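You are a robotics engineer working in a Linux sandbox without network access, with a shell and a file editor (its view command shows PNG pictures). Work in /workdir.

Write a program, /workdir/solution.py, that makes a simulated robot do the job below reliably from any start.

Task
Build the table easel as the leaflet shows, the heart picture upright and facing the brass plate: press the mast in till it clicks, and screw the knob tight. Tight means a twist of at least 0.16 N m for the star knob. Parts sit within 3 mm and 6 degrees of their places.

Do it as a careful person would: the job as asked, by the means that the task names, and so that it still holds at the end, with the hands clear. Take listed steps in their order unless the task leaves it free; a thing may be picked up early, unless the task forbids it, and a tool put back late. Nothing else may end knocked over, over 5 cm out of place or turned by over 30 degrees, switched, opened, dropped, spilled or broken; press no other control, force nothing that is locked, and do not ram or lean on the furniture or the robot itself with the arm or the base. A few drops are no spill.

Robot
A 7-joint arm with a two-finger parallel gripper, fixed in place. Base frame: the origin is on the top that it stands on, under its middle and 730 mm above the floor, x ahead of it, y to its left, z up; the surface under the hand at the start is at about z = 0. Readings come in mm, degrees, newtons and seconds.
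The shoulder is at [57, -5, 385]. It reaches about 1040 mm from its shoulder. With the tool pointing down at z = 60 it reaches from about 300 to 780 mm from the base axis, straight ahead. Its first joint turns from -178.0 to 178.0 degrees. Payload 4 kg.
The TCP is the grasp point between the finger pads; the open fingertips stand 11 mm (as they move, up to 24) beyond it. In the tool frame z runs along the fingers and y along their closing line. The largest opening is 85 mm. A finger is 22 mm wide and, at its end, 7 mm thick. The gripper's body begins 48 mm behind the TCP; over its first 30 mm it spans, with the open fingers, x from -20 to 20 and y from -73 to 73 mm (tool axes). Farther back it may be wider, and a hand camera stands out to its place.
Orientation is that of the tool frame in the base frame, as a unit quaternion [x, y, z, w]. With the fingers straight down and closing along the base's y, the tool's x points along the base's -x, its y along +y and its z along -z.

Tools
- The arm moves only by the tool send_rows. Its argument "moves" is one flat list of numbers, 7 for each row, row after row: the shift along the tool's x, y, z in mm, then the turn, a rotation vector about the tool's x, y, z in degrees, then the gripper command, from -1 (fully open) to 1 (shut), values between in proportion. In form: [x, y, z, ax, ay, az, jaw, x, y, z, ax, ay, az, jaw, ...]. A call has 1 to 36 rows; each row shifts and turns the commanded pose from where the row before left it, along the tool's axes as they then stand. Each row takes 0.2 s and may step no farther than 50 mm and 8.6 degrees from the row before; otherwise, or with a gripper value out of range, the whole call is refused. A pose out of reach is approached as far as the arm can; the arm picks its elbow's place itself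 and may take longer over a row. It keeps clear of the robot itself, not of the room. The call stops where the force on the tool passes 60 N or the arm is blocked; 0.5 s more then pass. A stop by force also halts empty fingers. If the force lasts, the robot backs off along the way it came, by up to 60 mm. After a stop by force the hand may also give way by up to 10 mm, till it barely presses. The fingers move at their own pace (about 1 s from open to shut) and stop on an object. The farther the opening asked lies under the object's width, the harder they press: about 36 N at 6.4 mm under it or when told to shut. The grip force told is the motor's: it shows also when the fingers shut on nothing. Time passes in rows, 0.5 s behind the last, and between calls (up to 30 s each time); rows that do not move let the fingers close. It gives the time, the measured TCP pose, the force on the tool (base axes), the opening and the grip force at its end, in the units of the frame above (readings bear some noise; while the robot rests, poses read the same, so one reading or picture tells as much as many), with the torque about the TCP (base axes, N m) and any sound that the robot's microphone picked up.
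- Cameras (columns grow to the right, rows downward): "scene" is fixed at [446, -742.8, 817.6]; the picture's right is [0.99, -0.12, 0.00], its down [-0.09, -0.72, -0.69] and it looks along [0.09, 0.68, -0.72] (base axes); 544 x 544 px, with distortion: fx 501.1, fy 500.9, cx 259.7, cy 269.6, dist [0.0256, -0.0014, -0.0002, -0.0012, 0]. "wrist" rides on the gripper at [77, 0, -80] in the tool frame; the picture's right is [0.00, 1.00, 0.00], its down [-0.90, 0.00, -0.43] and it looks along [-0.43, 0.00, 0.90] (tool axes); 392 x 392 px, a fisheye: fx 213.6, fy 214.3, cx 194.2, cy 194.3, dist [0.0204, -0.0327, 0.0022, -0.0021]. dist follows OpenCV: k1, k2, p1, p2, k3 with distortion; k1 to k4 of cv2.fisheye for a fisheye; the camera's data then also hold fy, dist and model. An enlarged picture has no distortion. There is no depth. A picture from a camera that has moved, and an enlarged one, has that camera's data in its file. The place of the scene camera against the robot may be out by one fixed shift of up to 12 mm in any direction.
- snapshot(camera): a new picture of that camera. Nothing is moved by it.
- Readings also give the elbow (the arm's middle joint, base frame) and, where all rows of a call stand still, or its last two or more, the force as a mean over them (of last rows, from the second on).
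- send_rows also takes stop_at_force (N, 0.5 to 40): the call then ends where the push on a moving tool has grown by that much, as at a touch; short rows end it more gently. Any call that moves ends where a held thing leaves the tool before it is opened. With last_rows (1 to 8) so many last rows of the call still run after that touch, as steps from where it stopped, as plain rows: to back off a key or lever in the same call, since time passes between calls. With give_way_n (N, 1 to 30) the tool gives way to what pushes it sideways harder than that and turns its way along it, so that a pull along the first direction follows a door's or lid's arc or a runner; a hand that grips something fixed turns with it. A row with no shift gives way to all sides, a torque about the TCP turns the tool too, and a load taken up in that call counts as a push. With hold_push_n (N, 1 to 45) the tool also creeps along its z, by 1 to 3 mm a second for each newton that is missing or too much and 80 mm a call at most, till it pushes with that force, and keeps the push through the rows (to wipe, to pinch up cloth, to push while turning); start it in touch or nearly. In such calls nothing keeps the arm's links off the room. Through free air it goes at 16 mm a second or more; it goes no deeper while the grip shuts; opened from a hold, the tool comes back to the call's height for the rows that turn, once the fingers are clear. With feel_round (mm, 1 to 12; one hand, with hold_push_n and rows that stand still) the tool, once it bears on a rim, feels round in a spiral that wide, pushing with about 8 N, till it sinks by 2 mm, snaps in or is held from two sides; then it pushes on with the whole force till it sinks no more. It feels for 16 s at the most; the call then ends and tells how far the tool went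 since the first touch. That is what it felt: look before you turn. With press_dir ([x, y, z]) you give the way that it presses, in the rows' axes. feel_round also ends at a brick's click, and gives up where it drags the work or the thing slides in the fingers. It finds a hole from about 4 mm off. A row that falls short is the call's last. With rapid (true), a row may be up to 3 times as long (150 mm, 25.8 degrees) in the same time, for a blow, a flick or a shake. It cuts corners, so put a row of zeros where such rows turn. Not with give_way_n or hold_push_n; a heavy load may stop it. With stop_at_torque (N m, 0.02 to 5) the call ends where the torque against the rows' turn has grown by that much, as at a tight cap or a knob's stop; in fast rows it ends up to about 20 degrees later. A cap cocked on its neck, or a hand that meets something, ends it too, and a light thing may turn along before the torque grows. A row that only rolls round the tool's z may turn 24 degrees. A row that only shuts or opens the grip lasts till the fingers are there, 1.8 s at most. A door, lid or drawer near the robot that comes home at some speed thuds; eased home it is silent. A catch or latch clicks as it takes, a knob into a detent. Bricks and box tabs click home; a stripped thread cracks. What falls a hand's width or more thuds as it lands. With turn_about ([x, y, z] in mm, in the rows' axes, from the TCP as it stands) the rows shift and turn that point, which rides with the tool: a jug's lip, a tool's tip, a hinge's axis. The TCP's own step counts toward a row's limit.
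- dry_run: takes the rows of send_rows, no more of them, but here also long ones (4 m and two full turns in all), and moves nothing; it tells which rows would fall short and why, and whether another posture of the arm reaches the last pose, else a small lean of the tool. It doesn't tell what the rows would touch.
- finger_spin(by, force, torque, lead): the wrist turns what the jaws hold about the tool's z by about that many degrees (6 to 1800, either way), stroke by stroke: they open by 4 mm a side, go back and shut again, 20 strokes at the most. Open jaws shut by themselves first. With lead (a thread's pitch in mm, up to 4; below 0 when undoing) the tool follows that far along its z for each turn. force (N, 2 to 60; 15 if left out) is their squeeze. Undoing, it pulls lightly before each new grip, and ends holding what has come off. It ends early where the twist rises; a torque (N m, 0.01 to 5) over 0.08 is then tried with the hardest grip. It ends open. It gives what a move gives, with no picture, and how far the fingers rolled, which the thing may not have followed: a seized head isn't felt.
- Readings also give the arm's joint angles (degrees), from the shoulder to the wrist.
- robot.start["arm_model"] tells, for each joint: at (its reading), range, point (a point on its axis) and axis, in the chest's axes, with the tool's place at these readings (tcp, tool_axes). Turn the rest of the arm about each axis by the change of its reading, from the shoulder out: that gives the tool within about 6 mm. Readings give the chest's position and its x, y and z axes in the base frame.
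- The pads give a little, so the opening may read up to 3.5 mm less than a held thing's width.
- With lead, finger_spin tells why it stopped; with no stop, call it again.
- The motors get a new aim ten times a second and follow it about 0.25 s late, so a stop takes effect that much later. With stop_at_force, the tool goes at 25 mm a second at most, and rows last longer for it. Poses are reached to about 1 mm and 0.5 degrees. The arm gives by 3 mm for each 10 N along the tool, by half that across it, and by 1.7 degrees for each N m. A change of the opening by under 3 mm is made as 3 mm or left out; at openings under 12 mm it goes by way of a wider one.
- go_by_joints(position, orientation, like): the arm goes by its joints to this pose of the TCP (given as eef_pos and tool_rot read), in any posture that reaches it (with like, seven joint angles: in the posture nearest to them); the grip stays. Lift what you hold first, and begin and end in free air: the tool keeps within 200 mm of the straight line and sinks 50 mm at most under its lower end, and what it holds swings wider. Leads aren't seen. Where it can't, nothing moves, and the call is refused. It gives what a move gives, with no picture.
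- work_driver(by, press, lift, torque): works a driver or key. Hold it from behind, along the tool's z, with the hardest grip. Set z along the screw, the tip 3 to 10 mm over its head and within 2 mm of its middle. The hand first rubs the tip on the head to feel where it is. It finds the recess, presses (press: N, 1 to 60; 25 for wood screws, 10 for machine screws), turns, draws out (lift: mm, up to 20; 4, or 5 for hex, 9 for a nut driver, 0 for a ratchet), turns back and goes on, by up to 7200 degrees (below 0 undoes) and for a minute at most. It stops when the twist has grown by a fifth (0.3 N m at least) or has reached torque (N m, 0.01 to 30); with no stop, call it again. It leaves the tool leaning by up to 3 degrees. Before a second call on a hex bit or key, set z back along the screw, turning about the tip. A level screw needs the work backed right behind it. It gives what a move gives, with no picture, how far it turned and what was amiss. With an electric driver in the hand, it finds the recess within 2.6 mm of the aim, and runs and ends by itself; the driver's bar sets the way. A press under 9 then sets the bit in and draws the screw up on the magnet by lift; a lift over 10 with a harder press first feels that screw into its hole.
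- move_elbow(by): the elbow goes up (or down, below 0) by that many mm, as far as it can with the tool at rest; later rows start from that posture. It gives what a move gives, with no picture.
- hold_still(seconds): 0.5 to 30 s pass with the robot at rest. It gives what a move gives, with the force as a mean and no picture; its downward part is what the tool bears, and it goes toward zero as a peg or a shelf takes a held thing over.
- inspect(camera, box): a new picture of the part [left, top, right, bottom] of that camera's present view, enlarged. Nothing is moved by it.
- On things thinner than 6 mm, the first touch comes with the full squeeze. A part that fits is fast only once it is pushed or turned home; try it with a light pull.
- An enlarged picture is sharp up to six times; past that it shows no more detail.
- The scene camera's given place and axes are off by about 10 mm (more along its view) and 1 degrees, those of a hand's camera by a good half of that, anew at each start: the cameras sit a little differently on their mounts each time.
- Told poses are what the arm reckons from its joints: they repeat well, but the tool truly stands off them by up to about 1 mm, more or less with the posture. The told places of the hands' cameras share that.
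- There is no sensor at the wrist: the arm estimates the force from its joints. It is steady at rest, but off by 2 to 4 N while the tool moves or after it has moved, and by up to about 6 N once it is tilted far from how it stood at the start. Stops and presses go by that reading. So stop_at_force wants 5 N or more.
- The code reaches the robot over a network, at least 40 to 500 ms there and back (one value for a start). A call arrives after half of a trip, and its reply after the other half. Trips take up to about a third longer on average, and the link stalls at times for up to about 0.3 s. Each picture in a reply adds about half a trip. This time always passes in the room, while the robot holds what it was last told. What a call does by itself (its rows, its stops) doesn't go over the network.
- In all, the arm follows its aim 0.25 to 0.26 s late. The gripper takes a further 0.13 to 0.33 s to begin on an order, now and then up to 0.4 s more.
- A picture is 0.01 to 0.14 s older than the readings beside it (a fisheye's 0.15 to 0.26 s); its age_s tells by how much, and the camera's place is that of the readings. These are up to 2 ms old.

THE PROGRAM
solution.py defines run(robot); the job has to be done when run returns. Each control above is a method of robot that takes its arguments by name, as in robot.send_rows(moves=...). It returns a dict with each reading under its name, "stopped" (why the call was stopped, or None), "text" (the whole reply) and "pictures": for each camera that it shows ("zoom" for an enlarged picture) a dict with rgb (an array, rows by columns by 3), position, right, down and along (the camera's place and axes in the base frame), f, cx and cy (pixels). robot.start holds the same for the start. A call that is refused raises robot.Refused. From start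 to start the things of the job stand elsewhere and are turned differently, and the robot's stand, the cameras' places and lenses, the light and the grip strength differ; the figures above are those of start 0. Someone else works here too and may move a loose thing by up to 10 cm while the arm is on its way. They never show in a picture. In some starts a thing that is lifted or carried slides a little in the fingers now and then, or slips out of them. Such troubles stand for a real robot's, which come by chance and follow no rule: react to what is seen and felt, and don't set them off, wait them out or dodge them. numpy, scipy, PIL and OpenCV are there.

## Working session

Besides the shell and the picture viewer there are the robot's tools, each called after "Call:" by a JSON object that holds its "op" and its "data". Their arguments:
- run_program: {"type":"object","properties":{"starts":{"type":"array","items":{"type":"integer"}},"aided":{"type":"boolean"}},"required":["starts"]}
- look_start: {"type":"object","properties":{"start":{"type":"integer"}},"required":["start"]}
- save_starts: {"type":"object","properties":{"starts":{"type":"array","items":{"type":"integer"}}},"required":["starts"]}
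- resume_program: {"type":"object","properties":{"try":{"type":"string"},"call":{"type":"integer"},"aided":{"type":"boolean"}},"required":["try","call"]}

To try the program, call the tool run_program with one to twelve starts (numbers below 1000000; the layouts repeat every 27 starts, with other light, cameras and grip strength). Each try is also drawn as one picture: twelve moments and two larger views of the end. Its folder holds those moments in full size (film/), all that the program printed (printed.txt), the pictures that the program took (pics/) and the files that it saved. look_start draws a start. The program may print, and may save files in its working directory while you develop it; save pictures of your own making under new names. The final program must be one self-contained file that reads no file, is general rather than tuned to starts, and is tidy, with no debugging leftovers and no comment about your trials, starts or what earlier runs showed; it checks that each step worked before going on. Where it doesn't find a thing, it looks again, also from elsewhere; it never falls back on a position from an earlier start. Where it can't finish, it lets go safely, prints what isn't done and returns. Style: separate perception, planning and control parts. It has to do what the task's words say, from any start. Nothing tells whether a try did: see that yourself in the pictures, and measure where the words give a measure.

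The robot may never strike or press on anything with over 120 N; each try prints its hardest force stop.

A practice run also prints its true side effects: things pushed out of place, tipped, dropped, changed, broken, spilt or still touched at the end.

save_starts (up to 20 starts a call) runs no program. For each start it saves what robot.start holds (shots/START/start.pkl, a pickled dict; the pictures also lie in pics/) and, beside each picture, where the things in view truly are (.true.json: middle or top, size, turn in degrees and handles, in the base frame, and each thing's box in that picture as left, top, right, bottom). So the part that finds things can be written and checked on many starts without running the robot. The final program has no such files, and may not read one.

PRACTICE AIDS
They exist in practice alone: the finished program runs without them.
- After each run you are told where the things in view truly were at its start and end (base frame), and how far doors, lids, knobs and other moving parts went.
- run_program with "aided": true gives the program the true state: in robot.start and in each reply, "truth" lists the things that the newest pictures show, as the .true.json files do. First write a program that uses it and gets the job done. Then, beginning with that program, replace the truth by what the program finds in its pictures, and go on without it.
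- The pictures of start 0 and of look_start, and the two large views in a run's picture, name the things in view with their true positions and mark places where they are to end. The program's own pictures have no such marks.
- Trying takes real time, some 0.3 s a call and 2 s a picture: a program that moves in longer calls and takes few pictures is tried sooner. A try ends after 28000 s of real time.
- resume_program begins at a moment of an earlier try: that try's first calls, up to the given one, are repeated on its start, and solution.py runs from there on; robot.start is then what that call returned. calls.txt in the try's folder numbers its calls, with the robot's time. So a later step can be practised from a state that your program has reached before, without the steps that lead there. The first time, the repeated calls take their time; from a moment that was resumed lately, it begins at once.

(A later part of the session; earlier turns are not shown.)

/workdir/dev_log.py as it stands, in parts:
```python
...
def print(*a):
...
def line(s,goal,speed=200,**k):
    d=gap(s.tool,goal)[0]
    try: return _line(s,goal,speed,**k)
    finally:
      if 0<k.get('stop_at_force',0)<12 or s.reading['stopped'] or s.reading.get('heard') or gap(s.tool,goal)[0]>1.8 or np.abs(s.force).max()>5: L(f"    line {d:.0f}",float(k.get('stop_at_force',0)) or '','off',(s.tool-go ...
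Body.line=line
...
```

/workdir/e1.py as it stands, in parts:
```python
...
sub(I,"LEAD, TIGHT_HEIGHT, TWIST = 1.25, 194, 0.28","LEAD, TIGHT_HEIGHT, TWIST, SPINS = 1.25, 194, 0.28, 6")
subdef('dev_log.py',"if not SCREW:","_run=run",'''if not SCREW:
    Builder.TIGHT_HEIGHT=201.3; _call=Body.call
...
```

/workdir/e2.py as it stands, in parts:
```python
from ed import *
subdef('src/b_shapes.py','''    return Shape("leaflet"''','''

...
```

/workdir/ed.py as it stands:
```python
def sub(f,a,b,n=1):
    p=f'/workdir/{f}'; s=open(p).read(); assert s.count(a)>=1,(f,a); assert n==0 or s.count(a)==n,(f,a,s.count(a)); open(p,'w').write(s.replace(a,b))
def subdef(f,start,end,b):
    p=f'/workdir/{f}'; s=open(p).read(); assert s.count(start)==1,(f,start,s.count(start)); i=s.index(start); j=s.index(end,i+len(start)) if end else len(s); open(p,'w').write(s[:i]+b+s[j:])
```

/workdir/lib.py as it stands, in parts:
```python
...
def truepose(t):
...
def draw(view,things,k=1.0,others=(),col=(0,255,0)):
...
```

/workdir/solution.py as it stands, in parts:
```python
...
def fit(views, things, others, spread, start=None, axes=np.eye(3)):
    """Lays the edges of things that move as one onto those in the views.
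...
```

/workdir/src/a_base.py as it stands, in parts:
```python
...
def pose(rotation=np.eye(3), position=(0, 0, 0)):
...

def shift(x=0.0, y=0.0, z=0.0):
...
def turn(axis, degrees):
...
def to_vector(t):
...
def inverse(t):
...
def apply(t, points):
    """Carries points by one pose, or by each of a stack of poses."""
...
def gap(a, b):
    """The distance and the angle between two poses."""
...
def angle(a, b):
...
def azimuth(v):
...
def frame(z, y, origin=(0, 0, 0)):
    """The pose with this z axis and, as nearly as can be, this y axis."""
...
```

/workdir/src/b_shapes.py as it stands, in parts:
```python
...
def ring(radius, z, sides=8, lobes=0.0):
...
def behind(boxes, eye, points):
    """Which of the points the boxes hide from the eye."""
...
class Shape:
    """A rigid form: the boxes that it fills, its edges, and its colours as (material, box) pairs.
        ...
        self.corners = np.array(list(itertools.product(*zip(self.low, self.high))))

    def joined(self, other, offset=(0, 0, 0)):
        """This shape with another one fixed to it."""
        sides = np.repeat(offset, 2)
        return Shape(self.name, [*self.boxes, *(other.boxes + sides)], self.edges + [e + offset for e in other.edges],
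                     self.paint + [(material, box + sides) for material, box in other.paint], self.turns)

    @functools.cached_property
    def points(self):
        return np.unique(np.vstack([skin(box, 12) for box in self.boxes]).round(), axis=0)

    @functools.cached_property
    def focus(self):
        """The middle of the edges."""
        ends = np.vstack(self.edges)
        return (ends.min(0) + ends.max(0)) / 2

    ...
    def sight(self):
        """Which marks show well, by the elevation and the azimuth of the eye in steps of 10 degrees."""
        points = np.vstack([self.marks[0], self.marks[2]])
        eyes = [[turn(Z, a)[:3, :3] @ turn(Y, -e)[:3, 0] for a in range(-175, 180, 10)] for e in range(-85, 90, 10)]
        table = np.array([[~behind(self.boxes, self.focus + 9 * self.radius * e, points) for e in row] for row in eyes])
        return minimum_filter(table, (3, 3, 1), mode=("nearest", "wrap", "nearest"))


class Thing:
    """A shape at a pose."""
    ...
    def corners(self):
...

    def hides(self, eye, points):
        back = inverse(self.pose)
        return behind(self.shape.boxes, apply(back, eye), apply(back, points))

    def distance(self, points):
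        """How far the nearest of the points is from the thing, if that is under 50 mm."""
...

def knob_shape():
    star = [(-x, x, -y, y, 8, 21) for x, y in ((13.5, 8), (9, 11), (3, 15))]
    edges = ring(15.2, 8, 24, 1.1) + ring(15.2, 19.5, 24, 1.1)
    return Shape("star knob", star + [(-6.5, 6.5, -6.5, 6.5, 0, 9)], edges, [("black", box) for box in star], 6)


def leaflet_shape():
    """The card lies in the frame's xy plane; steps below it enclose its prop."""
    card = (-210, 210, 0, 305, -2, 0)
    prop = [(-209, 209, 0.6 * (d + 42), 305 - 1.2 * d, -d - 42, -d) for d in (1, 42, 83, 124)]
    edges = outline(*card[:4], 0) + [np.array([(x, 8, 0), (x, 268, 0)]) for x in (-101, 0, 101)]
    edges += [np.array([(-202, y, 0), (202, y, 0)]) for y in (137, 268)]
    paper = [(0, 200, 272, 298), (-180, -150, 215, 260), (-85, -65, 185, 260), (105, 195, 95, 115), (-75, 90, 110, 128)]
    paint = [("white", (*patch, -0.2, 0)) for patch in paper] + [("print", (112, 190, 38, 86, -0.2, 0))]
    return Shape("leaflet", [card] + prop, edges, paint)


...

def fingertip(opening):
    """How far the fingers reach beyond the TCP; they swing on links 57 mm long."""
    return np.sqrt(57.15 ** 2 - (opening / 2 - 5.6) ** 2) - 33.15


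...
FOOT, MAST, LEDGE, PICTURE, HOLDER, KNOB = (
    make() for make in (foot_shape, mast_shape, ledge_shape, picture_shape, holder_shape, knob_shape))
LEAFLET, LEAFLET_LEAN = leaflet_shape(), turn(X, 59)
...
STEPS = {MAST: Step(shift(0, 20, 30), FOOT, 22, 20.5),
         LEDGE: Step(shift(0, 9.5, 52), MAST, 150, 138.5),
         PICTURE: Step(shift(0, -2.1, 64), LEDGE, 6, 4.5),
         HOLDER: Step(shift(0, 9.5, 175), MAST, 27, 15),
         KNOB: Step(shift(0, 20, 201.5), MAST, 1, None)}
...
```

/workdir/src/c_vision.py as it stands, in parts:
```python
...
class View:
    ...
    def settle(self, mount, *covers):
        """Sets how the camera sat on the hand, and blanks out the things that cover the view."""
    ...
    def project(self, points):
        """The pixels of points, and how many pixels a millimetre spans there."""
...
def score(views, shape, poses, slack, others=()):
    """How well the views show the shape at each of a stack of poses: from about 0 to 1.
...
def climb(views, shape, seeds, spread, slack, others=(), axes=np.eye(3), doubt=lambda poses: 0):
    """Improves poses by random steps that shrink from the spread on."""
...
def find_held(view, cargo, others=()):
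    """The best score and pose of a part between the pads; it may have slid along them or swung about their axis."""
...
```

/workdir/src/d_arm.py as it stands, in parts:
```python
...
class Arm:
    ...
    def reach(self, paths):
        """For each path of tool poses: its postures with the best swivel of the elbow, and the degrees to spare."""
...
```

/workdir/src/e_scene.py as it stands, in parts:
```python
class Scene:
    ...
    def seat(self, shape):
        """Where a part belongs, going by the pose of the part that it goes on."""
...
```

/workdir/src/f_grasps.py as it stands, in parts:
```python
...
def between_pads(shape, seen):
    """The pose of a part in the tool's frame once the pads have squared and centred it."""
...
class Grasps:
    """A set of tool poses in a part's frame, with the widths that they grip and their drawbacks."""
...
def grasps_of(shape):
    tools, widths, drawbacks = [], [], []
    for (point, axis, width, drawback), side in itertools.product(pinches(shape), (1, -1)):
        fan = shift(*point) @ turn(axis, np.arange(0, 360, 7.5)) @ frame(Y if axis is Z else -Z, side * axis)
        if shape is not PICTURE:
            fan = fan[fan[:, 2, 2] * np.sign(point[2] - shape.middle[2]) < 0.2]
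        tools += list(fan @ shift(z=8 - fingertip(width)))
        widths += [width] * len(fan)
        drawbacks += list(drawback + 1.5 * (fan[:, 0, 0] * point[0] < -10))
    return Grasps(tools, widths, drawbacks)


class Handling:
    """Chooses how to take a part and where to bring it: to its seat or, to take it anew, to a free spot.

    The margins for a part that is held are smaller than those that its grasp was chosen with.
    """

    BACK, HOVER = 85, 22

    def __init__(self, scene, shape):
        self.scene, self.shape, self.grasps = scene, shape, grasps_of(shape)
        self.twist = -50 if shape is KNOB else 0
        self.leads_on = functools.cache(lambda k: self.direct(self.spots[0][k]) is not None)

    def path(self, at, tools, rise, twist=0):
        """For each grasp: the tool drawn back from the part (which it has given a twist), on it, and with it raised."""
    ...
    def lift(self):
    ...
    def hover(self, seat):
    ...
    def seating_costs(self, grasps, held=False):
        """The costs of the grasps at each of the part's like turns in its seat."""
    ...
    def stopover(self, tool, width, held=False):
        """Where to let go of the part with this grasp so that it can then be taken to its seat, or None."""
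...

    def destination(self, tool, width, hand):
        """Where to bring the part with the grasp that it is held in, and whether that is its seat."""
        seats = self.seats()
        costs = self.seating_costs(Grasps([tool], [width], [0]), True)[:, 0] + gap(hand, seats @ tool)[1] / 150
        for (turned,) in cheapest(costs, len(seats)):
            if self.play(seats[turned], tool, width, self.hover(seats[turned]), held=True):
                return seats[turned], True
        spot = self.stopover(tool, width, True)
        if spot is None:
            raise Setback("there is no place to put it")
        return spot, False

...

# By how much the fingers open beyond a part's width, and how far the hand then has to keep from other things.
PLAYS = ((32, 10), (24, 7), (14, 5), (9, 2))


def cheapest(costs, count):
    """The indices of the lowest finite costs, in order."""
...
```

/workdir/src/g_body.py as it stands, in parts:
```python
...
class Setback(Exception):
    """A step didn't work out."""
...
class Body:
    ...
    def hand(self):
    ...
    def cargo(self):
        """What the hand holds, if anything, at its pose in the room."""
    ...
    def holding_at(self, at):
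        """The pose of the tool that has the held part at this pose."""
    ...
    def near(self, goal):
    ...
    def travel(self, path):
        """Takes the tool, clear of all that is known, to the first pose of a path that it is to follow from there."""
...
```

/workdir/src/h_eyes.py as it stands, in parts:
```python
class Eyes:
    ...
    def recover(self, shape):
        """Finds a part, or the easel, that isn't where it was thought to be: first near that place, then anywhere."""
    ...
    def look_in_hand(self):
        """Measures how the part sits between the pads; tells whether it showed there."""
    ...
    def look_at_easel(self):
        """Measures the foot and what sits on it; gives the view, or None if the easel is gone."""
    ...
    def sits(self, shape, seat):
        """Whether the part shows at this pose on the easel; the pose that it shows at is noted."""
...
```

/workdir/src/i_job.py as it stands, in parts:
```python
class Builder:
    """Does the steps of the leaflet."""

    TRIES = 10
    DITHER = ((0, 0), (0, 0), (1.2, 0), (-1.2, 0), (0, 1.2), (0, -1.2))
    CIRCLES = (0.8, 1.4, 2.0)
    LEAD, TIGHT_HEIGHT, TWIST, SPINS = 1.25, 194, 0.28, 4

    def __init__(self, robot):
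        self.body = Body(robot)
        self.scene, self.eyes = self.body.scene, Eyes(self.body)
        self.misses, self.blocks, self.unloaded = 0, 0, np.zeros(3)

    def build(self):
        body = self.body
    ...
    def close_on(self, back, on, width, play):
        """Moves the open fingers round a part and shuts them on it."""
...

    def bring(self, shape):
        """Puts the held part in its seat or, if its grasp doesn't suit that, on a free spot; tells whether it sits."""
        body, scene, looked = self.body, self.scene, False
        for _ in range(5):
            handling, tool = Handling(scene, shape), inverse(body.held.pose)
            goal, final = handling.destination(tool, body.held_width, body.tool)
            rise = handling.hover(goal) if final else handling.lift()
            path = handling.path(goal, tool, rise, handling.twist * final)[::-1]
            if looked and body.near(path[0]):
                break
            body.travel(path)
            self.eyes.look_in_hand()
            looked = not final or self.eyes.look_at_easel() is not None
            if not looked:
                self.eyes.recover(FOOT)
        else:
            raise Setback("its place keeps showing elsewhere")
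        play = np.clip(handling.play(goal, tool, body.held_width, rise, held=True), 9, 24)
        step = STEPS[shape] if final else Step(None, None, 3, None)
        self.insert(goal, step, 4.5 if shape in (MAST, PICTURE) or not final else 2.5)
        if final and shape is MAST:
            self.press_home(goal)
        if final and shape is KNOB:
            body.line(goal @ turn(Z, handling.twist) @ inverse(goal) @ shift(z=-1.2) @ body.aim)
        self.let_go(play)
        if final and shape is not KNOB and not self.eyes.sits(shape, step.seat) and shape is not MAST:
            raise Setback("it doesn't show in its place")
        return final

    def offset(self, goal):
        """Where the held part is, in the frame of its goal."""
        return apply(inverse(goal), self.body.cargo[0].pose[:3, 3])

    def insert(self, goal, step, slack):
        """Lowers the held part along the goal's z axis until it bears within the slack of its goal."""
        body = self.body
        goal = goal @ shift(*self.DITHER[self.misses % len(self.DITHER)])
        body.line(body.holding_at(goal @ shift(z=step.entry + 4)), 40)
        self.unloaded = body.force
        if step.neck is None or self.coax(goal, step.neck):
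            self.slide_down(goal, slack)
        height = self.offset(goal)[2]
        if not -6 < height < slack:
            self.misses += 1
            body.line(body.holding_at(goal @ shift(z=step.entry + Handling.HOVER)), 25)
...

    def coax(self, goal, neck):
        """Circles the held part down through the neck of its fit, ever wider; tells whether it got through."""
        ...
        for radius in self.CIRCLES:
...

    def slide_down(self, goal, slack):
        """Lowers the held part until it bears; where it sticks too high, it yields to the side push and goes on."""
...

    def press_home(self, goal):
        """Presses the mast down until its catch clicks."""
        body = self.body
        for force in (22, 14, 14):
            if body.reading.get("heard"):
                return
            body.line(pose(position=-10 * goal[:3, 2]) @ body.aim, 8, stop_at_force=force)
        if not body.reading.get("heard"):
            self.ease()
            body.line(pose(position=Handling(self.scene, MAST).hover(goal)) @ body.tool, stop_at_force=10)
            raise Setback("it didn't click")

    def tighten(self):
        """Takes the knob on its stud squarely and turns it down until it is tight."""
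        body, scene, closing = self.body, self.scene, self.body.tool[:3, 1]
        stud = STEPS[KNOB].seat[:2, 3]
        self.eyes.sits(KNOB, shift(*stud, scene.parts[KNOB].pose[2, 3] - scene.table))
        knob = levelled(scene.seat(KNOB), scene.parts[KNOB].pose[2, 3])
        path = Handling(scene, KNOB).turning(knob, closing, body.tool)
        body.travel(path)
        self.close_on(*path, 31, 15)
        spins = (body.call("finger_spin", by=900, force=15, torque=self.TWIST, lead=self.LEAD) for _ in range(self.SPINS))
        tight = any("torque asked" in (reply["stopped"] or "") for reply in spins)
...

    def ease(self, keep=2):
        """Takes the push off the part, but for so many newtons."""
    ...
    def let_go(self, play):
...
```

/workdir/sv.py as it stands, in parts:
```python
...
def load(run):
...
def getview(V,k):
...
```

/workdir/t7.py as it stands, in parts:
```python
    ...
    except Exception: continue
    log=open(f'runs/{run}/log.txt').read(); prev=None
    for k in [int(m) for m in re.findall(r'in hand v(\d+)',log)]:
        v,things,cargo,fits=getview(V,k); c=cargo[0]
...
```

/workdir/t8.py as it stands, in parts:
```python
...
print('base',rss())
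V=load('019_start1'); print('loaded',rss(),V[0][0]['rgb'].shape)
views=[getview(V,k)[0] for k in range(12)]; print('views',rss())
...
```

View /workdir/v/sv.png

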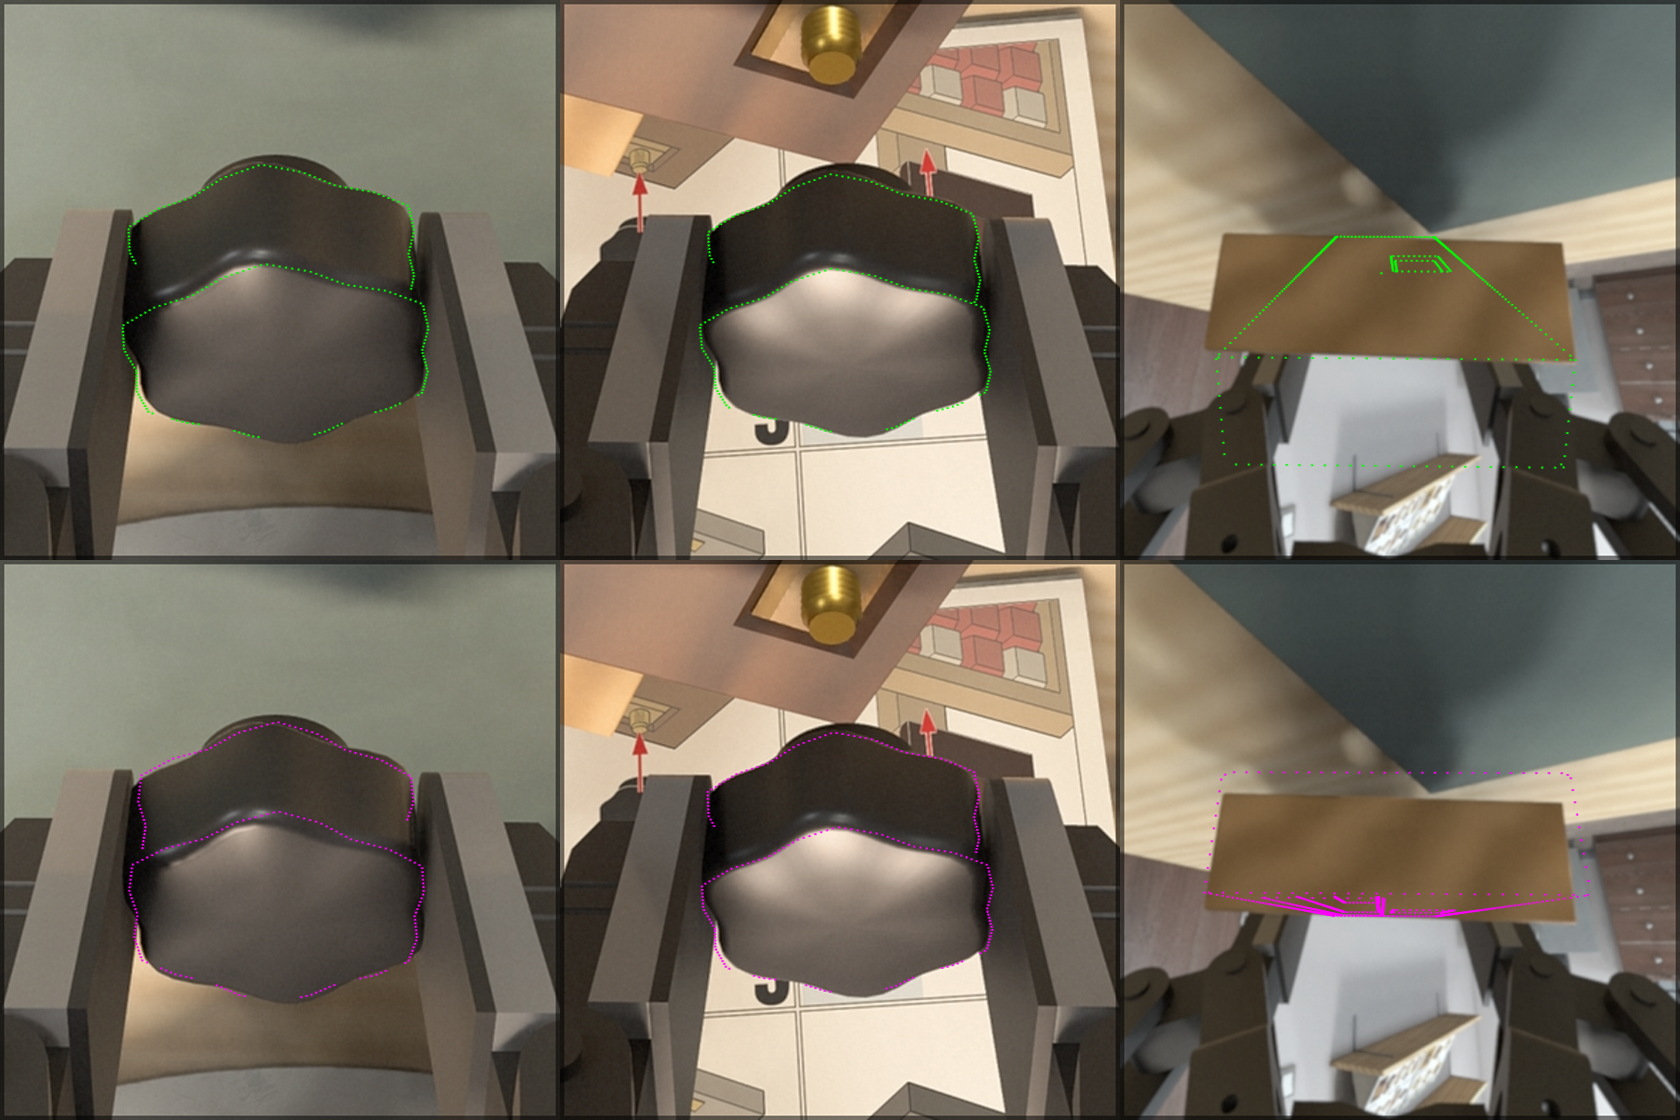

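```bash
cd /workdir && export OMP_NUM_THREADS=1 OPENBLAS_NUM_THREADS=1 && cat > t10.py <<'E'
from sv import *
import re
ims=[]
for run in ('019_start17','019_start6','019_start18','019_start25','019_start26','019_start1'):
    V=load(run); log=open(f'runs/{run}/log.txt').read(); log=log[log.index('GRASP star'):]
    k=int(re.findall(r'in hand v(\d+)',log)[0]); v,things,cargo,fits=getview(V,k); v.settle(V[k][1][0])
    print(run,re.findall(r'GRASP star.*',log)[1],re.findall(r'grip .*',log)[0],re.findall(r'in hand .*',log)[0])
    c=v.project(cargo[0].middle)[0].astype(int); im=(255*(v.rgb[:,:,::-1]/255.)**.5).astype('u1')
    im=im[max(0,c[1]-135):c[1]+135,max(0,c[0]-135):c[0]+135]; ims.append(cv2.resize(im,(540,540),interpolation=cv2.INTER_CUBIC))
cv2.imwrite('v/sv.png',np.vstack([np.hstack(ims[:3]),np.hstack(ims[3:])]))
E
python3 t10.py
```

```text
019_start17 GRASP star knob [ 0.   0.  16.5] lean 15 w32 +32 grip 31.9 23.0 [0.7, 0.3, -0.1]  in hand v53 [ 2.8 -0.1 -3.7  0.2  3.9 -5.5] 0.42 err [ 3.1 -2.9  1.9] yaw -3.4 tilt 4.1/0
019_start6 GRASP star knob [ 0.  0. 14.] lean 0 w32 +32 grip 32.0 42.2 [0.0, 0.9, 1.5]  in hand v48 [-0.1  0.3 -0.2  0.   1.2 -0.4] 0.45 err [ 0.3  1.4 -0.2] yaw 1.1 tilt 1.2/1
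019_start18 GRASP star knob [ 0.  0. 14.] lean 0 w32 +32 grip 32.0 33.9 [-0.9, -0.1, 0.6]  in hand v50 [ 0.1  0.3 -0.2  0.  -0.2  0.9] 0.46 err [-0.6 -1.2 -0.3] yaw -0.1 tilt 0.2/0
019_start25 GRASP star knob [ 0.  0. 14.] lean 0 w32 +32 grip 32.0 32.9 [-0.4, 0.3, 0.5]  in hand v42 [-0.  -0.   0.2 -0.  -0.7  0.9] 0.39 err [ 0.3  0.4 -1.3] yaw -0.6 tilt 0.8/0
019_start26 GRASP star knob [ 0.  0. 14.] lean 8 w32 +24 grip 31.8 29.9 [0.1, 2.5, -1.7]  in hand v44 [-0.1  0.1 -0.5 -0.  -1.8 -0.1] 0.43 err [0.2 0.8 1.6] yaw 0.4 tilt 1.8/0
019_start1 GRASP star knob [ 0.  0. 14.] lean 0 w32 +32 grip 32.0 24.6 [1.4, 0.4, 0.4]  in hand v42 [-0.1 -0.2  0.5  0.  -0.7  0.2] 0.37 err [-1.3 -0.3  1.4] yaw -0.4 tilt 0.8/1
```

View /workdir/v/sv.png

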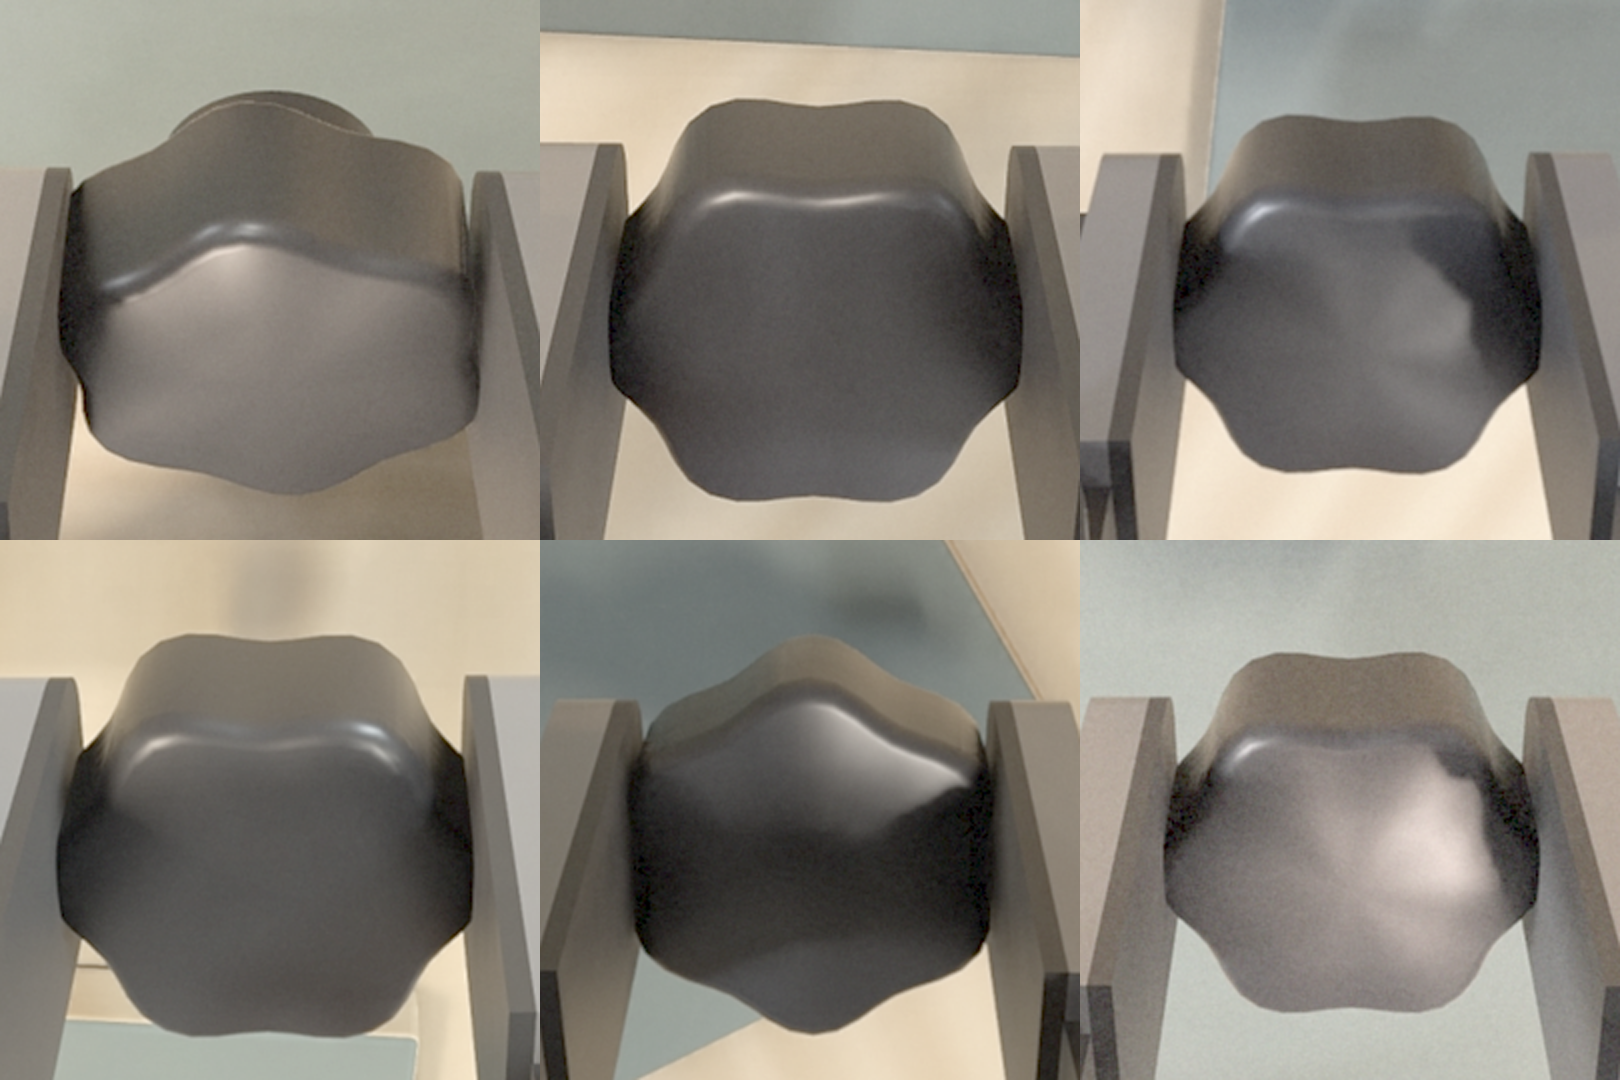

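```bash
cd /workdir && export OMP_NUM_THREADS=1 OPENBLAS_NUM_THREADS=1 && python3 - <<'E'
from ed import *
sub('src/b_shapes.py','''    @functools.cached_property
    def points(self):''','''    def hides(self, eye, points):
        return behind(self.boxes, eye, points)

    @functools.cached_property
    def points(self):''')
sub('src/b_shapes.py','[~behind(self.boxes, self.focus + 9 * self.radius * e, points) for e in row]','[~self.hides(self.focus + 9 * self.radius * e, points) for e in row]')
sub('src/b_shapes.py','return behind(self.shape.boxes, apply(back, eye), apply(back, points))','return self.shape.hides(apply(back, eye), apply(back, points))')
subdef('src/b_shapes.py','def knob_shape():','def leaflet_shape','''class KnobShape(Shape):
    """The knob's upper rim is rounded and glossy, so it shows as an edge on the far side only."""

    RIM = 19.5

    def __init__(self, a=15.2, b=8, c=15.2, lobes=1.1, hub=9):
        star = [(-x, x, -y, y, 8, 21) for x, y in ((13.5, 8), (9, 11), (3, 15))]
        edges = ring(a, b, 24, lobes) + ring(c, self.RIM, 24, lobes) + ring(hub, 0, 12)
        super().__init__("star knob", star + [(-6.5, 6.5, -6.5, 6.5, 0, 9)], edges, [("black", box) for box in star], 6)

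    def hides(self, eye, points):
        near_rim = (np.abs(points[:, 2] - self.RIM) < 0.01) & (np.sum(((eye - points) * points)[:, :2], 1) > 0)
        return super().hides(eye, points) | near_rim & (eye[2] > self.RIM)


''')
sub('src/b_shapes.py','holder_shape, knob_shape))','holder_shape, KnobShape))')
E
cat > t11.py <<'E'
# knob silhouettes against truth
from sv import *
import re
D=[]
for run in sorted(glob.glob('runs/01[679]_*')):
    run=run[5:]
    try: V=load(run)
    except Exception: continue
    log=open(f'runs/{run}/log.txt').read()
    for kind,pat in (('hand',r'in hand v(\d+)'),('look',r'search star knob n=1 v(\d+)'),('sits',r'sits v(\d+)')):
      for k in map(int,re.findall(pat,log)):
        v,things,cargo,fits=getview(V,k)
        if not fits or fits[-1].shape is not KNOB: continue
        t=V[k][1][5][1]['star knob']
        if t['tilt']>1: continue
        if kind=='hand': v.settle(V[k][1][0])
        D.append((run,k,kind,v,truepose(t),fits[-1].pose))
if __name__=='__main__':
  print(len(D),sum(d[2]=='hand' for d in D))
  # residuals (mm, outward) of each ring after fitting only image-plane shifts and the spin
  def resid(K):
    R=[]
    for run,k,kind,v,T,F in D:
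        if kind=='look': continue
        T=T@turn(Z,((azimuth(F[:3,0])-azimuth(T[:3,0]))+30)%60-30)
        los=frame(apply(T,K.middle)-v.pose[:3,3],v.pose[:3,0])[:3,:3]
        T0=shift(*(lambda d:d-los[:,2]*(d@los[:,2]))(apply(F,K.middle)-apply(T,K.middle)))@T
        fing=[Thing(Shape("pads", v.hand.shape.boxes[[0, 1, 4, 5]]), v.hand.pose)]
        P=fit([v],[Thing(K,T0)],fing,(1.5,1.5,.01,.01,.01,.01),axes=los)[0]
        Q=fit([v],[Thing(K,P)],fing,(3,3,6,.01,.01,.01),axes=los)[0]
        R.append((score([v],K,P[None],.3,fing)[0],(apply(Q,K.middle)-apply(T,K.middle))@los[:,2],(apply(P,K.middle)-apply(T,K.middle))@los[:,1]*np.sign(los[2,1]),kind=='hand'))
    R=np.array(R); h=R[:,3]>0
    return f"hand {R[h,:3].mean(0)} sd {R[h,:3].std(0)} sits {R[~h,:3].mean(0)} sd {R[~h,:3].std(0)}"
  for rim,c in ((19.5,15.2),(20,15),(20.5,14.6),(19.5,14.8),(20,14.6)):
    for a,b in ((15.2,8),(14.9,8),(14.9,9)):
        KnobShape.RIM=rim; print(rim,c,a,b,resid(KnobShape(a,b,c)))
E
python3 t11.py
```

```text
49 17
19.5 15.2 15.2 8 hand [ 0.53 -1.06 -0.04] sd [0.07 0.67 0.54] sits [ 0.48 -1.75 -0.12] sd [0.06 0.9  0.38]
19.5 15.2 14.9 8 hand [ 0.46 -2.09  0.02] sd [0.09 0.64 0.62] sits [ 0.44 -2.6  -0.09] sd [0.07 1.36 0.39]
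19.5 15.2 14.9 9 hand [ 0.25 -2.69 -0.08] sd [0.08 1.11 0.57] sits [ 0.37 -3.59 -0.1 ] sd [0.08 1.83 0.39]
20 15 15.2 8 hand [ 0.54 -0.51 -0.03] sd [0.05 0.64 0.53] sits [ 0.47 -1.69 -0.11] sd [0.06 1.11 0.4 ]
20 15 14.9 8 hand [ 0.51 -1.45 -0.1 ] sd [0.08 0.65 0.58] sits [ 0.45 -2.72 -0.07] sd [0.06 1.4  0.39]
20 15 14.9 9 hand [ 0.33 -2.53 -0.08] sd [0.09 0.94 0.56] sits [ 0.39 -3.44 -0.09] sd [0.07 1.88 0.38]
20.5 14.6 15.2 8 hand [ 0.54 -0.54 -0.02] sd [0.07 0.79 0.52] sits [ 0.44 -1.34 -0.02] sd [0.05 1.38 0.55]
20.5 14.6 14.9 8 hand [ 0.52 -1.52 -0.08] sd [0.07 0.84 0.54] sits [ 0.43 -2.12 -0.04] sd [0.06 1.23 0.56]
20.5 14.6 14.9 9 hand [ 0.36 -2.44 -0.08] sd [0.09 1.25 0.53] sits [ 0.38 -2.37 -0.09] sd [0.07 1.85 0.5 ]
19.5 14.8 15.2 8 hand [ 0.47 -2.2  -0.  ] sd [0.09 0.63 0.55] sits [ 0.42 -1.88 -0.  ] sd [0.06 1.6  0.53]
19.5 14.8 14.9 8 hand [ 0.4  -3.02  0.  ] sd [0.1  0.71 0.65] sits [ 0.39 -2.54  0.02] sd [0.06 1.37 0.62]
19.5 14.8 14.9 9 hand [ 0.2  -2.91 -0.04] sd [0.07 1.59 0.57] sits [ 0.33 -1.87  0.  ] sd [0.07 1.87 0.57]
20 14.6 15.2 8 hand [ 0.51 -1.63 -0.04] sd [0.08 0.66 0.5 ] sits [ 0.42 -1.69 -0.06] sd [0.06 1.13 0.57]
20 14.6 14.9 8 hand [ 0.43 -2.58 -0.08] sd [0.11 0.58 0.69] sits [ 0.4  -2.53 -0.08] sd [0.06 1.2  0.63]
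20 14.6 14.9 9 hand [ 0.22 -2.74 -0.09] sd [0.04 1.48 0.54] sits [ 0.34 -2.62 -0.11] sd [0.07 1.59 0.56]
```

```bash
cd /workdir && export OMP_NUM_THREADS=1 OPENBLAS_NUM_THREADS=1 && python3 - <<'E'
s=open('t11.py').read()
i=s.index('  for rim,c in')
open('t11.py','w').write(s[:i]+'''  for rim,c,a,b,lo,hub in ((20,15.1,15.3,8,1.1,9),(20,15.1,15.2,7.6,1.1,9),(20,15.1,15.3,8,.9,9),(20,15.1,15.3,8,1.3,9),(20,15.1,15.3,8,1.1,8),(20,15.1,15.3,8,1.1,10),(20.3,15,15.3,8,1.1,9),(20,15.2,15.4,8.3,1.1,9)):
        KnobShape.RIM=rim; print(rim,c,a,b,lo,hub,resid(KnobShape(a,b,c,lo,hub)))
  run,k,kind,v,T,F=[d for d in D if d[0]=='019_start17' and d[2]=='hand'][0]
  KnobShape.RIM=20; K=KnobShape(15.3,8,15.1); fing=[Thing(Shape("pads", v.hand.shape.boxes[[0, 1, 4, 5]]), v.hand.pose)]
  P=fit([v],[Thing(K,T@turn(Z,-3))],fing,(2,2,2,.01,.01,3))[0]; print(to_vector(inverse(T)@P))
  cv2.imwrite('v/sv.png',draw(v,[Thing(K,P)],2))
''')
E
python3 t11.py
```

```text
49 17
20 15.1 15.3 8 1.1 9 hand [ 0.54  0.16 -0.06] sd [0.05 0.63 0.54] sits [ 0.48 -0.6  -0.12] sd [0.06 1.06 0.36]
20 15.1 15.2 7.6 1.1 9 hand [ 0.51  0.35 -0.06] sd [0.06 0.71 0.54] sits [ 0.47 -0.71 -0.08] sd [0.05 1.27 0.37]
20 15.1 15.3 8 0.9 9 hand [ 0.52  0.31 -0.04] sd [0.04 0.79 0.55] sits [ 0.46 -0.36 -0.12] sd [0.06 1.16 0.39]
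20 15.1 15.3 8 1.3 9 hand [ 0.53  0.06 -0.03] sd [0.06 0.65 0.54] sits [ 0.48 -0.73 -0.07] sd [0.05 1.02 0.38]
20 15.1 15.3 8 1.1 8 hand [ 0.53  0.23 -0.06] sd [0.06 0.65 0.54] sits [ 0.48 -0.6  -0.12] sd [0.05 1.1  0.36]
20 15.1 15.3 8 1.1 10 hand [ 0.51  0.21 -0.06] sd [0.07 0.7  0.54] sits [ 0.47 -0.6  -0.12] sd [0.05 1.09 0.36]
20.3 15 15.3 8 1.1 9 hand [ 0.52  0.55 -0.08] sd [0.06 0.66 0.55] sits [ 0.47 -0.46 -0.09] sd [0.05 1.25 0.34]
20 15.2 15.4 8.3 1.1 9 hand [ 0.54  0.36 -0.09] sd [0.05 0.71 0.54] sits [ 0.47  0.08 -0.11] sd [0.06 0.99 0.35]
[ 0.03  1.7   0.65 -0.   -0.   -3.97]
```

View /workdir/v/sv.png

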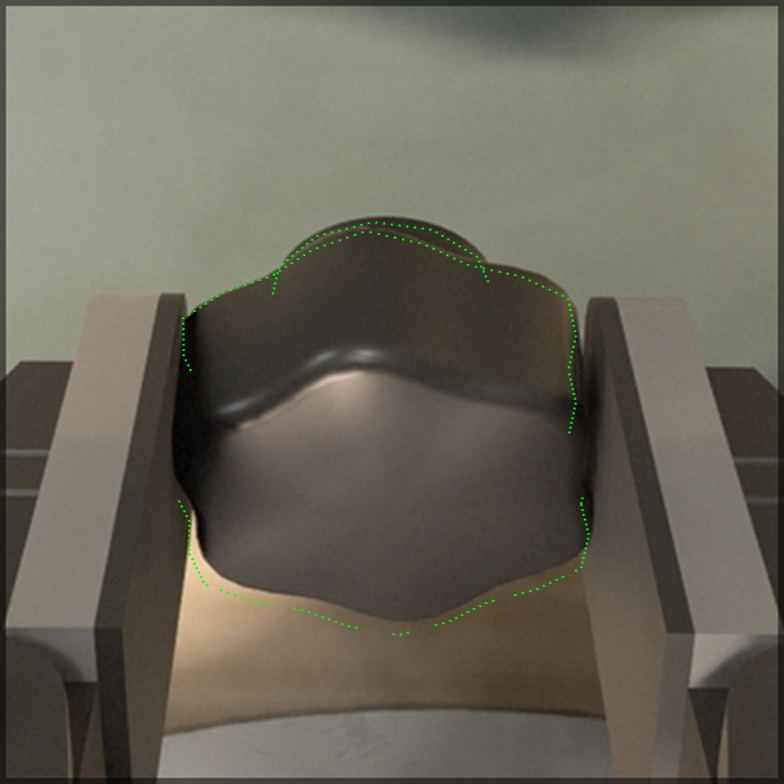

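```bash
cd /workdir && export OMP_NUM_THREADS=1 OPENBLAS_NUM_THREADS=1 && python3 - <<'E'
from ed import *
sub('src/b_shapes.py','RIM = 19.5','RIM = 20')
sub('src/b_shapes.py','def __init__(self, a=15.2, b=8, c=15.2, lobes=1.1, hub=9):','def __init__(self):')
sub('src/b_shapes.py','ring(a, b, 24, lobes) + ring(c, self.RIM, 24, lobes) + ring(hub, 0, 12)','ring(15.3, 8, 24, 1.1) + ring(15.1, self.RIM, 24, 1.1) + ring(8.7, 0, 12)')
sub('src/f_grasps.py','''        drawbacks += list(drawback + 1.5 * (fan[:, 0, 0] * point[0] < -10))
''','''        crowded = np.linalg.norm(apply(inverse(fan), shape.points) - CAMERA, axis=2).min(1) < 85
        drawbacks += list(drawback + 1.5 * (fan[:, 0, 0] * point[0] < -10) + 3 * crowded)
''')
sub('src/f_grasps.py','''        tools += list(fan @ shift(z=8 - fingertip(width)))
''','''        fan = fan @ shift(z=8 - fingertip(width))
        tools += list(fan)
''')
sub('src/b_shapes.py','''def fingertip(opening):''','''CAMERA = np.array([77, 0, -80])


def fingertip(opening):''')
subdef('src/f_grasps.py','    def destination(self, tool, width, hand):','\n\n# By how much','''    def destination(self, tool, width, hand, anew):
        """Where to bring the held part, and whether that is its seat; a free spot is favoured to take it anew."""
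        spot, seats = self.stopover(tool, width, True) if anew else None, self.seats()
        costs = self.seating_costs(Grasps([tool], [width], [0]), True)[:, 0] + gap(hand, seats @ tool)[1] / 150
        for (turned,) in cheapest(costs, len(seats) * (spot is None)):
            if self.play(seats[turned], tool, width, self.hover(seats[turned]), held=True):
                return seats[turned], True
        spot = spot if anew else self.stopover(tool, width, True)
        if spot is None:
            raise Setback("there is no place to put it")
        return spot, False

    def turning(self, knob, hand):
        """The path to a square grip on the knob on its stud."""
        square = knob @ shift(z=6 + fingertip(32)) @ turn(Y, 180)
        paths = self.path(square, turn(Z, np.arange(0, 360, 30)), 0 * Z)[:, :2]
        spare = self.scene.arm.reach(paths)[1]
        return paths[np.argmax(np.minimum(spare, 15) - gap(hand, paths[:, 0])[1] / 30)]
''')
subdef('src/i_job.py','    def bring(self, shape):','    def coax(','''    def bring(self, shape):
        """Puts the held part in its seat or, if its grasp doesn't suit that, on a free spot; tells whether it sits."""
        body, scene, looked = self.body, self.scene, False
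        for _ in range(5):
            handling, tool = Handling(scene, shape), inverse(body.held.pose)
            goal, final = handling.destination(tool, body.held_width, body.tool, self.misses > 2)
            rise = handling.hover(goal) if final else handling.lift()
            path = handling.path(goal, tool, rise, handling.twist * final)[::-1]
            if looked and body.near(path[0]):
                break
            body.travel(path)
            self.eyes.look_in_hand()
            looked = not final or self.eyes.look_at_easel() is not None
            if not looked:
                self.eyes.recover(FOOT)
        else:
            raise Setback("its place keeps showing elsewhere")
        play = np.clip(handling.play(goal, tool, body.held_width, rise, held=True), 9, 24)
        if not final:
            body.line(shift(z=8) @ body.holding_at(goal), 40)
            self.set_down(play)
            self.misses = 0
            return False
        if not self.insert(shape, goal @ shift(*self.DITHER[self.misses % len(self.DITHER)])):
            self.misses += 1
            self.ease()
            body.line(pose(position=rise) @ body.holding_at(goal), 25)
            raise Setback("it didn't go home")
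        self.let_go(play)
        if shape is not KNOB and not self.eyes.sits(shape, STEPS[shape].seat) and shape is not MAST:
            raise Setback("it doesn't show in its place")
        return True

    def set_down(self, play):
        """Lowers the held part until it bears on something, and lets go."""
        body = self.body
        self.unloaded = body.force
        drop = min(body.cargo[0].corners[:, 2].min() + 25, apply(body.tool, body.hand.shape.points)[:, 2].min())
        body.line(shift(z=self.scene.table - drop) @ body.aim, 12, stop_at_force=5)
        self.let_go(play)

    def offset(self, goal):
        """Where the held part is, in the frame of its goal."""
        return apply(inverse(goal), self.body.cargo[0].pose[:3, 3])

    def insert(self, shape, goal):
        """Takes the held part down along the goal's z axis; tells whether it went home."""
        body, step, slack = self.body, STEPS[shape], 4.5 if shape in (MAST, PICTURE, KNOB) else 2.5
        body.line(body.holding_at(goal @ shift(z=step.entry + 4)), 40)
        self.unloaded = body.force
        if step.neck and not self.coax(goal, step.neck):
            return False
        self.slide_down(goal, slack)
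        if not -6 < self.offset(goal)[2] < slack:
            return False
        return self.press_home(goal) if shape is MAST else self.start_thread(goal) if shape is KNOB else True

''')
subdef('src/i_job.py','    def press_home(self, goal):','    def tighten(','''    def press_home(self, goal):
        """Presses the mast down; tells whether its catch clicked."""
        body = self.body
        for force in (22, 14, 14):
            if not body.reading.get("heard"):
                body.line(pose(position=-10 * goal[:3, 2]) @ body.aim, 8, stop_at_force=force)
        return bool(body.reading.get("heard"))

    def start_thread(self, goal):
        """Gives the knob a first twist on its stud; tells whether it then holds against a light pull."""
        body = self.body
        level = body.aim
        twisted = goal @ turn(Z, Handling.TWIST) @ inverse(goal) @ level
        body.line(shift(z=-1.2) @ twisted)
        self.unloaded = body.force
        body.line(shift(z=3) @ twisted, 10)
        holds = body.aim[2, 3] - body.tool[2, 3] > 1.5
        body.line(twisted, 10)
        self.unloaded = body.force
        return holds

''')
sub('src/f_grasps.py','BACK, HOVER = 85, 22','BACK, HOVER, TWIST = 85, 22, -50')
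sub('src/f_grasps.py','self.twist = -50 if','self.twist = self.TWIST if')
sub('src/i_job.py','body, scene, closing = self.body, self.scene, self.body.tool[:3, 1]\n        stud = STEPS[KNOB].seat[:2, 3]','body, scene, stud = self.body, self.scene, STEPS[KNOB].seat[:2, 3]')
sub('src/i_job.py','turning(knob, closing, body.tool)','turning(knob, body.tool)')
sub('src/i_job.py','close_on(*path, 31, 15)','close_on(*path, 32, 14)')
sub('src/i_job.py','''                self.unloaded = body.force
                body.line(shift(z=self.scene.table - 2 - body.cargo[0].corners[:, 2].min()) @ body.tool, stop_at_force=8)
                self.let_go(14)
''','''                self.set_down(14)
''')
sub('src/i_job.py','LEAD, TIGHT_HEIGHT, TWIST, SPINS','LEAD, TIGHT_HEIGHT, TORQUE, SPINS')
sub('src/i_job.py','torque=self.TWIST','torque=self.TORQUE')
sub('dev_log.py',"or np.abs(s.force).max()>5:","or np.abs(s.force).max()>5 or speed==10:")
E
sed -i 's/\[:14\]//g' reg.py; python3 reg.py knob runs/01[679]_start{0,13,9,4,6,17,18,25,26,1}/ 2>&1 | tail -12
```

```text
019_start17 hand star knob 53 0.52 [ 1.21 -1.17 -0.86] 2.6/0 3
019_start18 look star knob 49 0.48 [-0.85 -1.18 -1.77] 5.4/0 2
019_start26 hand star knob 44 0.51 [-0.34  0.66  1.56] 9.1/0 0
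('star knob', 'hand') 25 merit min/med 0.36 0.51 med [1.73 0.95 0.38] p90 [2.22 1.96 1.23]
('star knob', 'look') 20 merit min/med 0.33 0.52 med [1.72 0.96 0.98] p90 [362.16  53.46   6.97]
```

```bash
cd /workdir && export OMP_NUM_THREADS=1 OPENBLAS_NUM_THREADS=1 && cat > t12.py <<'E'
from sv import *
import re
for run in sorted(glob.glob('runs/01[679]_*')):
    run=run[5:]
    try: V=load(run)
    except Exception: continue
    log=open(f'runs/{run}/log.txt').read(); held=None; o=''
    for k in map(int,re.findall(r'in hand v(\d+)',log)):
        v,things,cargo,fits=getview(V,k)
        if cargo[0].shape is not KNOB: continue
        t=V[k][1][5][1]['star knob']; v.settle(V[k][1][0])
        if held is None: held=inverse(v.hand.pose)@cargo[0].pose
        p=v.hand.pose@between_pads(KNOB,held)
        m,at=find_held(v,Thing(KNOB,p)); held=inverse(v.hand.pose)@at
        e=(apply(at,KNOB.middle)-t['centre'])@v.hand.pose[:3,:3]; d=(apply(at,KNOB.middle)-apply(p,KNOB.middle))@v.hand.pose[:3,:3]
        o+=f" | {k} {m:.2f} e{e.round(1)} d{d[[0,2]].round(1)} t{angle(at[:3,2],Z):.0f}/{t['tilt']}"
        if o.count('|')>1: break
    if o: print(run[:3],run[9:],o.replace('  ',' '))
E
python3 t12.py
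```

```text
016 7  | 40 0.44 e[-0.8 0.1 0.3] d[-1.1 1.4] t1/0 | 41 0.48 e[ 0.4 -0.1 0.8] d[ 0.3 -0.3] t1/1
017 0  | 38 0.61 e[-0.8 -0.  0. ] d[-0.9 1.3] t0/0 | 39 0.59 e[-0. -0.3 0.4] d[ 0. -0.1] t2/2
017 13  | 62 0.54 e[0.4 0.4 0.1] d[0.1 0.6] t0/1 | 63 0.51 e[ 0.4 -0.2 0.1] d[0. 0.] t0/1
017 4  | 44 0.52 e[ 0.2 -0.5 -0.3] d[-0.3 0.4] t1/0 | 45 0.51 e[ 0.6 0.2 -0.3] d[ 0.2 -0.1] t1/2
017 9  | 50 0.58 e[ 0.6 -1.3 0. ] d[-0.4 1. ] t0/0 | 51 0.51 e[ 1.2 -0.7 0.8] d[-0. -1.2] t1/0
019 1  | 42 0.43 e[ 0.2 1.1 -0.6] d[-0.6 1.3] t0/1 | 43 0.52 e[ 1.3 -0.1 -1.2] d[-0.2 0.1] t1/1
019 17  | 53 0.52 e[ 1.7 0. -0.2] d[ 0.9 -0.9] t3/0 | 54 0.45 e[ 2. -0.2 -0.3] d[0. 0.1] t2/4
019 18  | 50 0.58 e[0.7 0.1 1.3] d[-0.5 0.8] t0/0 | 51 0.56 e[0.4 0.6 1.8] d[-0.1 0. ] t0/0
019 25  | 42 0.58 e[ 0. -0.1 2.1] d[-0.5 1. ] t0/0 | 43 0.62 e[ 0.2 -0.4 1.5] d[-0.1 0.2] t1/1
019 26  | 44 0.51 e[ 0.3 0.7 -2.1] d[ 0.6 -1. ] t9/0 | 45 0.45 e[ 1. -0.9 -2. ] d[-0.1 0.1] t11/2
019 6  | 48 0.58 e[0.8 0. 1.2] d[-0.7 0.8] t0/1 | 49 0.55 e[0.6 0.7 0.9] d[ 0.2 -0.1] t2/2
```

```bash
cd /workdir && export OMP_NUM_THREADS=1 OPENBLAS_NUM_THREADS=1 && cat > t13.py <<'E'
from sv import *
ims=[]
for run,k in (('019_start26',44),('019_start17',53)):
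    V=load(run); v,things,cargo,fits=getview(V,k); v.settle(V[k][1][0]); hand=v.hand
    fing=[Thing(Shape("pads", hand.shape.boxes[[0, 1, 4, 5]]), hand.pose)]
    p=hand.pose@between_pads(KNOB,inverse(hand.pose)@cargo[0].pose); ax=hand.pose[:3,:3]
    for sw in (-12,-8,-4,0,4,8,12):
        c=pose(ax,apply(p,KNOB.middle)); s=c@turn(Y,sw)@inverse(c)@p
        S=climb([v],KNOB,s[None],np.array((1.5,0,1.5,0,0,5)),2,fing,ax)
        f=fit([v],[Thing(KNOB,S[0])],fing,(1.5,.4,1.5,.06,.06,10),axes=ax)[0]
        print(run,sw,score([v],KNOB,f[None],.3,fing),(apply(f,KNOB.middle)-apply(p,KNOB.middle))@ax)
        if sw==0: ims.append(draw(v,[Thing(KNOB,f)],1.5))
cv2.imwrite('v/sv.png',np.hstack(ims))
E
python3 t13.py
```

```text
019_start26 -12 [0.43] [-0.2   0.03 -0.71]
019_start26 -8 [0.43] [-0.69  0.12  0.17]
019_start26 -4 [0.49] [-0.71  0.13  0.37]
019_start26 0 [0.52] [-0.62  0.11  0.38]
019_start26 4 [0.54] [-0.24  0.07 -0.01]
019_start26 8 [0.56] [ 0.32  0.08 -0.65]
019_start26 12 [0.52] [ 1.15  0.17 -1.68]
019_start17 -12 [0.32] [-3.66 -0.16  5.02]
019_start17 -8 [0.4] [-4.33  0.05  5.8 ]
019_start17 -4 [0.44] [-2.54 -0.23  3.27]
019_start17 0 [0.49] [ 0.29  0.05 -0.07]
019_start17 4 [0.52] [ 1.57  0.01 -1.84]
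019_start17 8 [0.25] [ 2.04  0.02 -2.93]
019_start17 12 [0.22] [ 0.53  0.16 -0.26]
```

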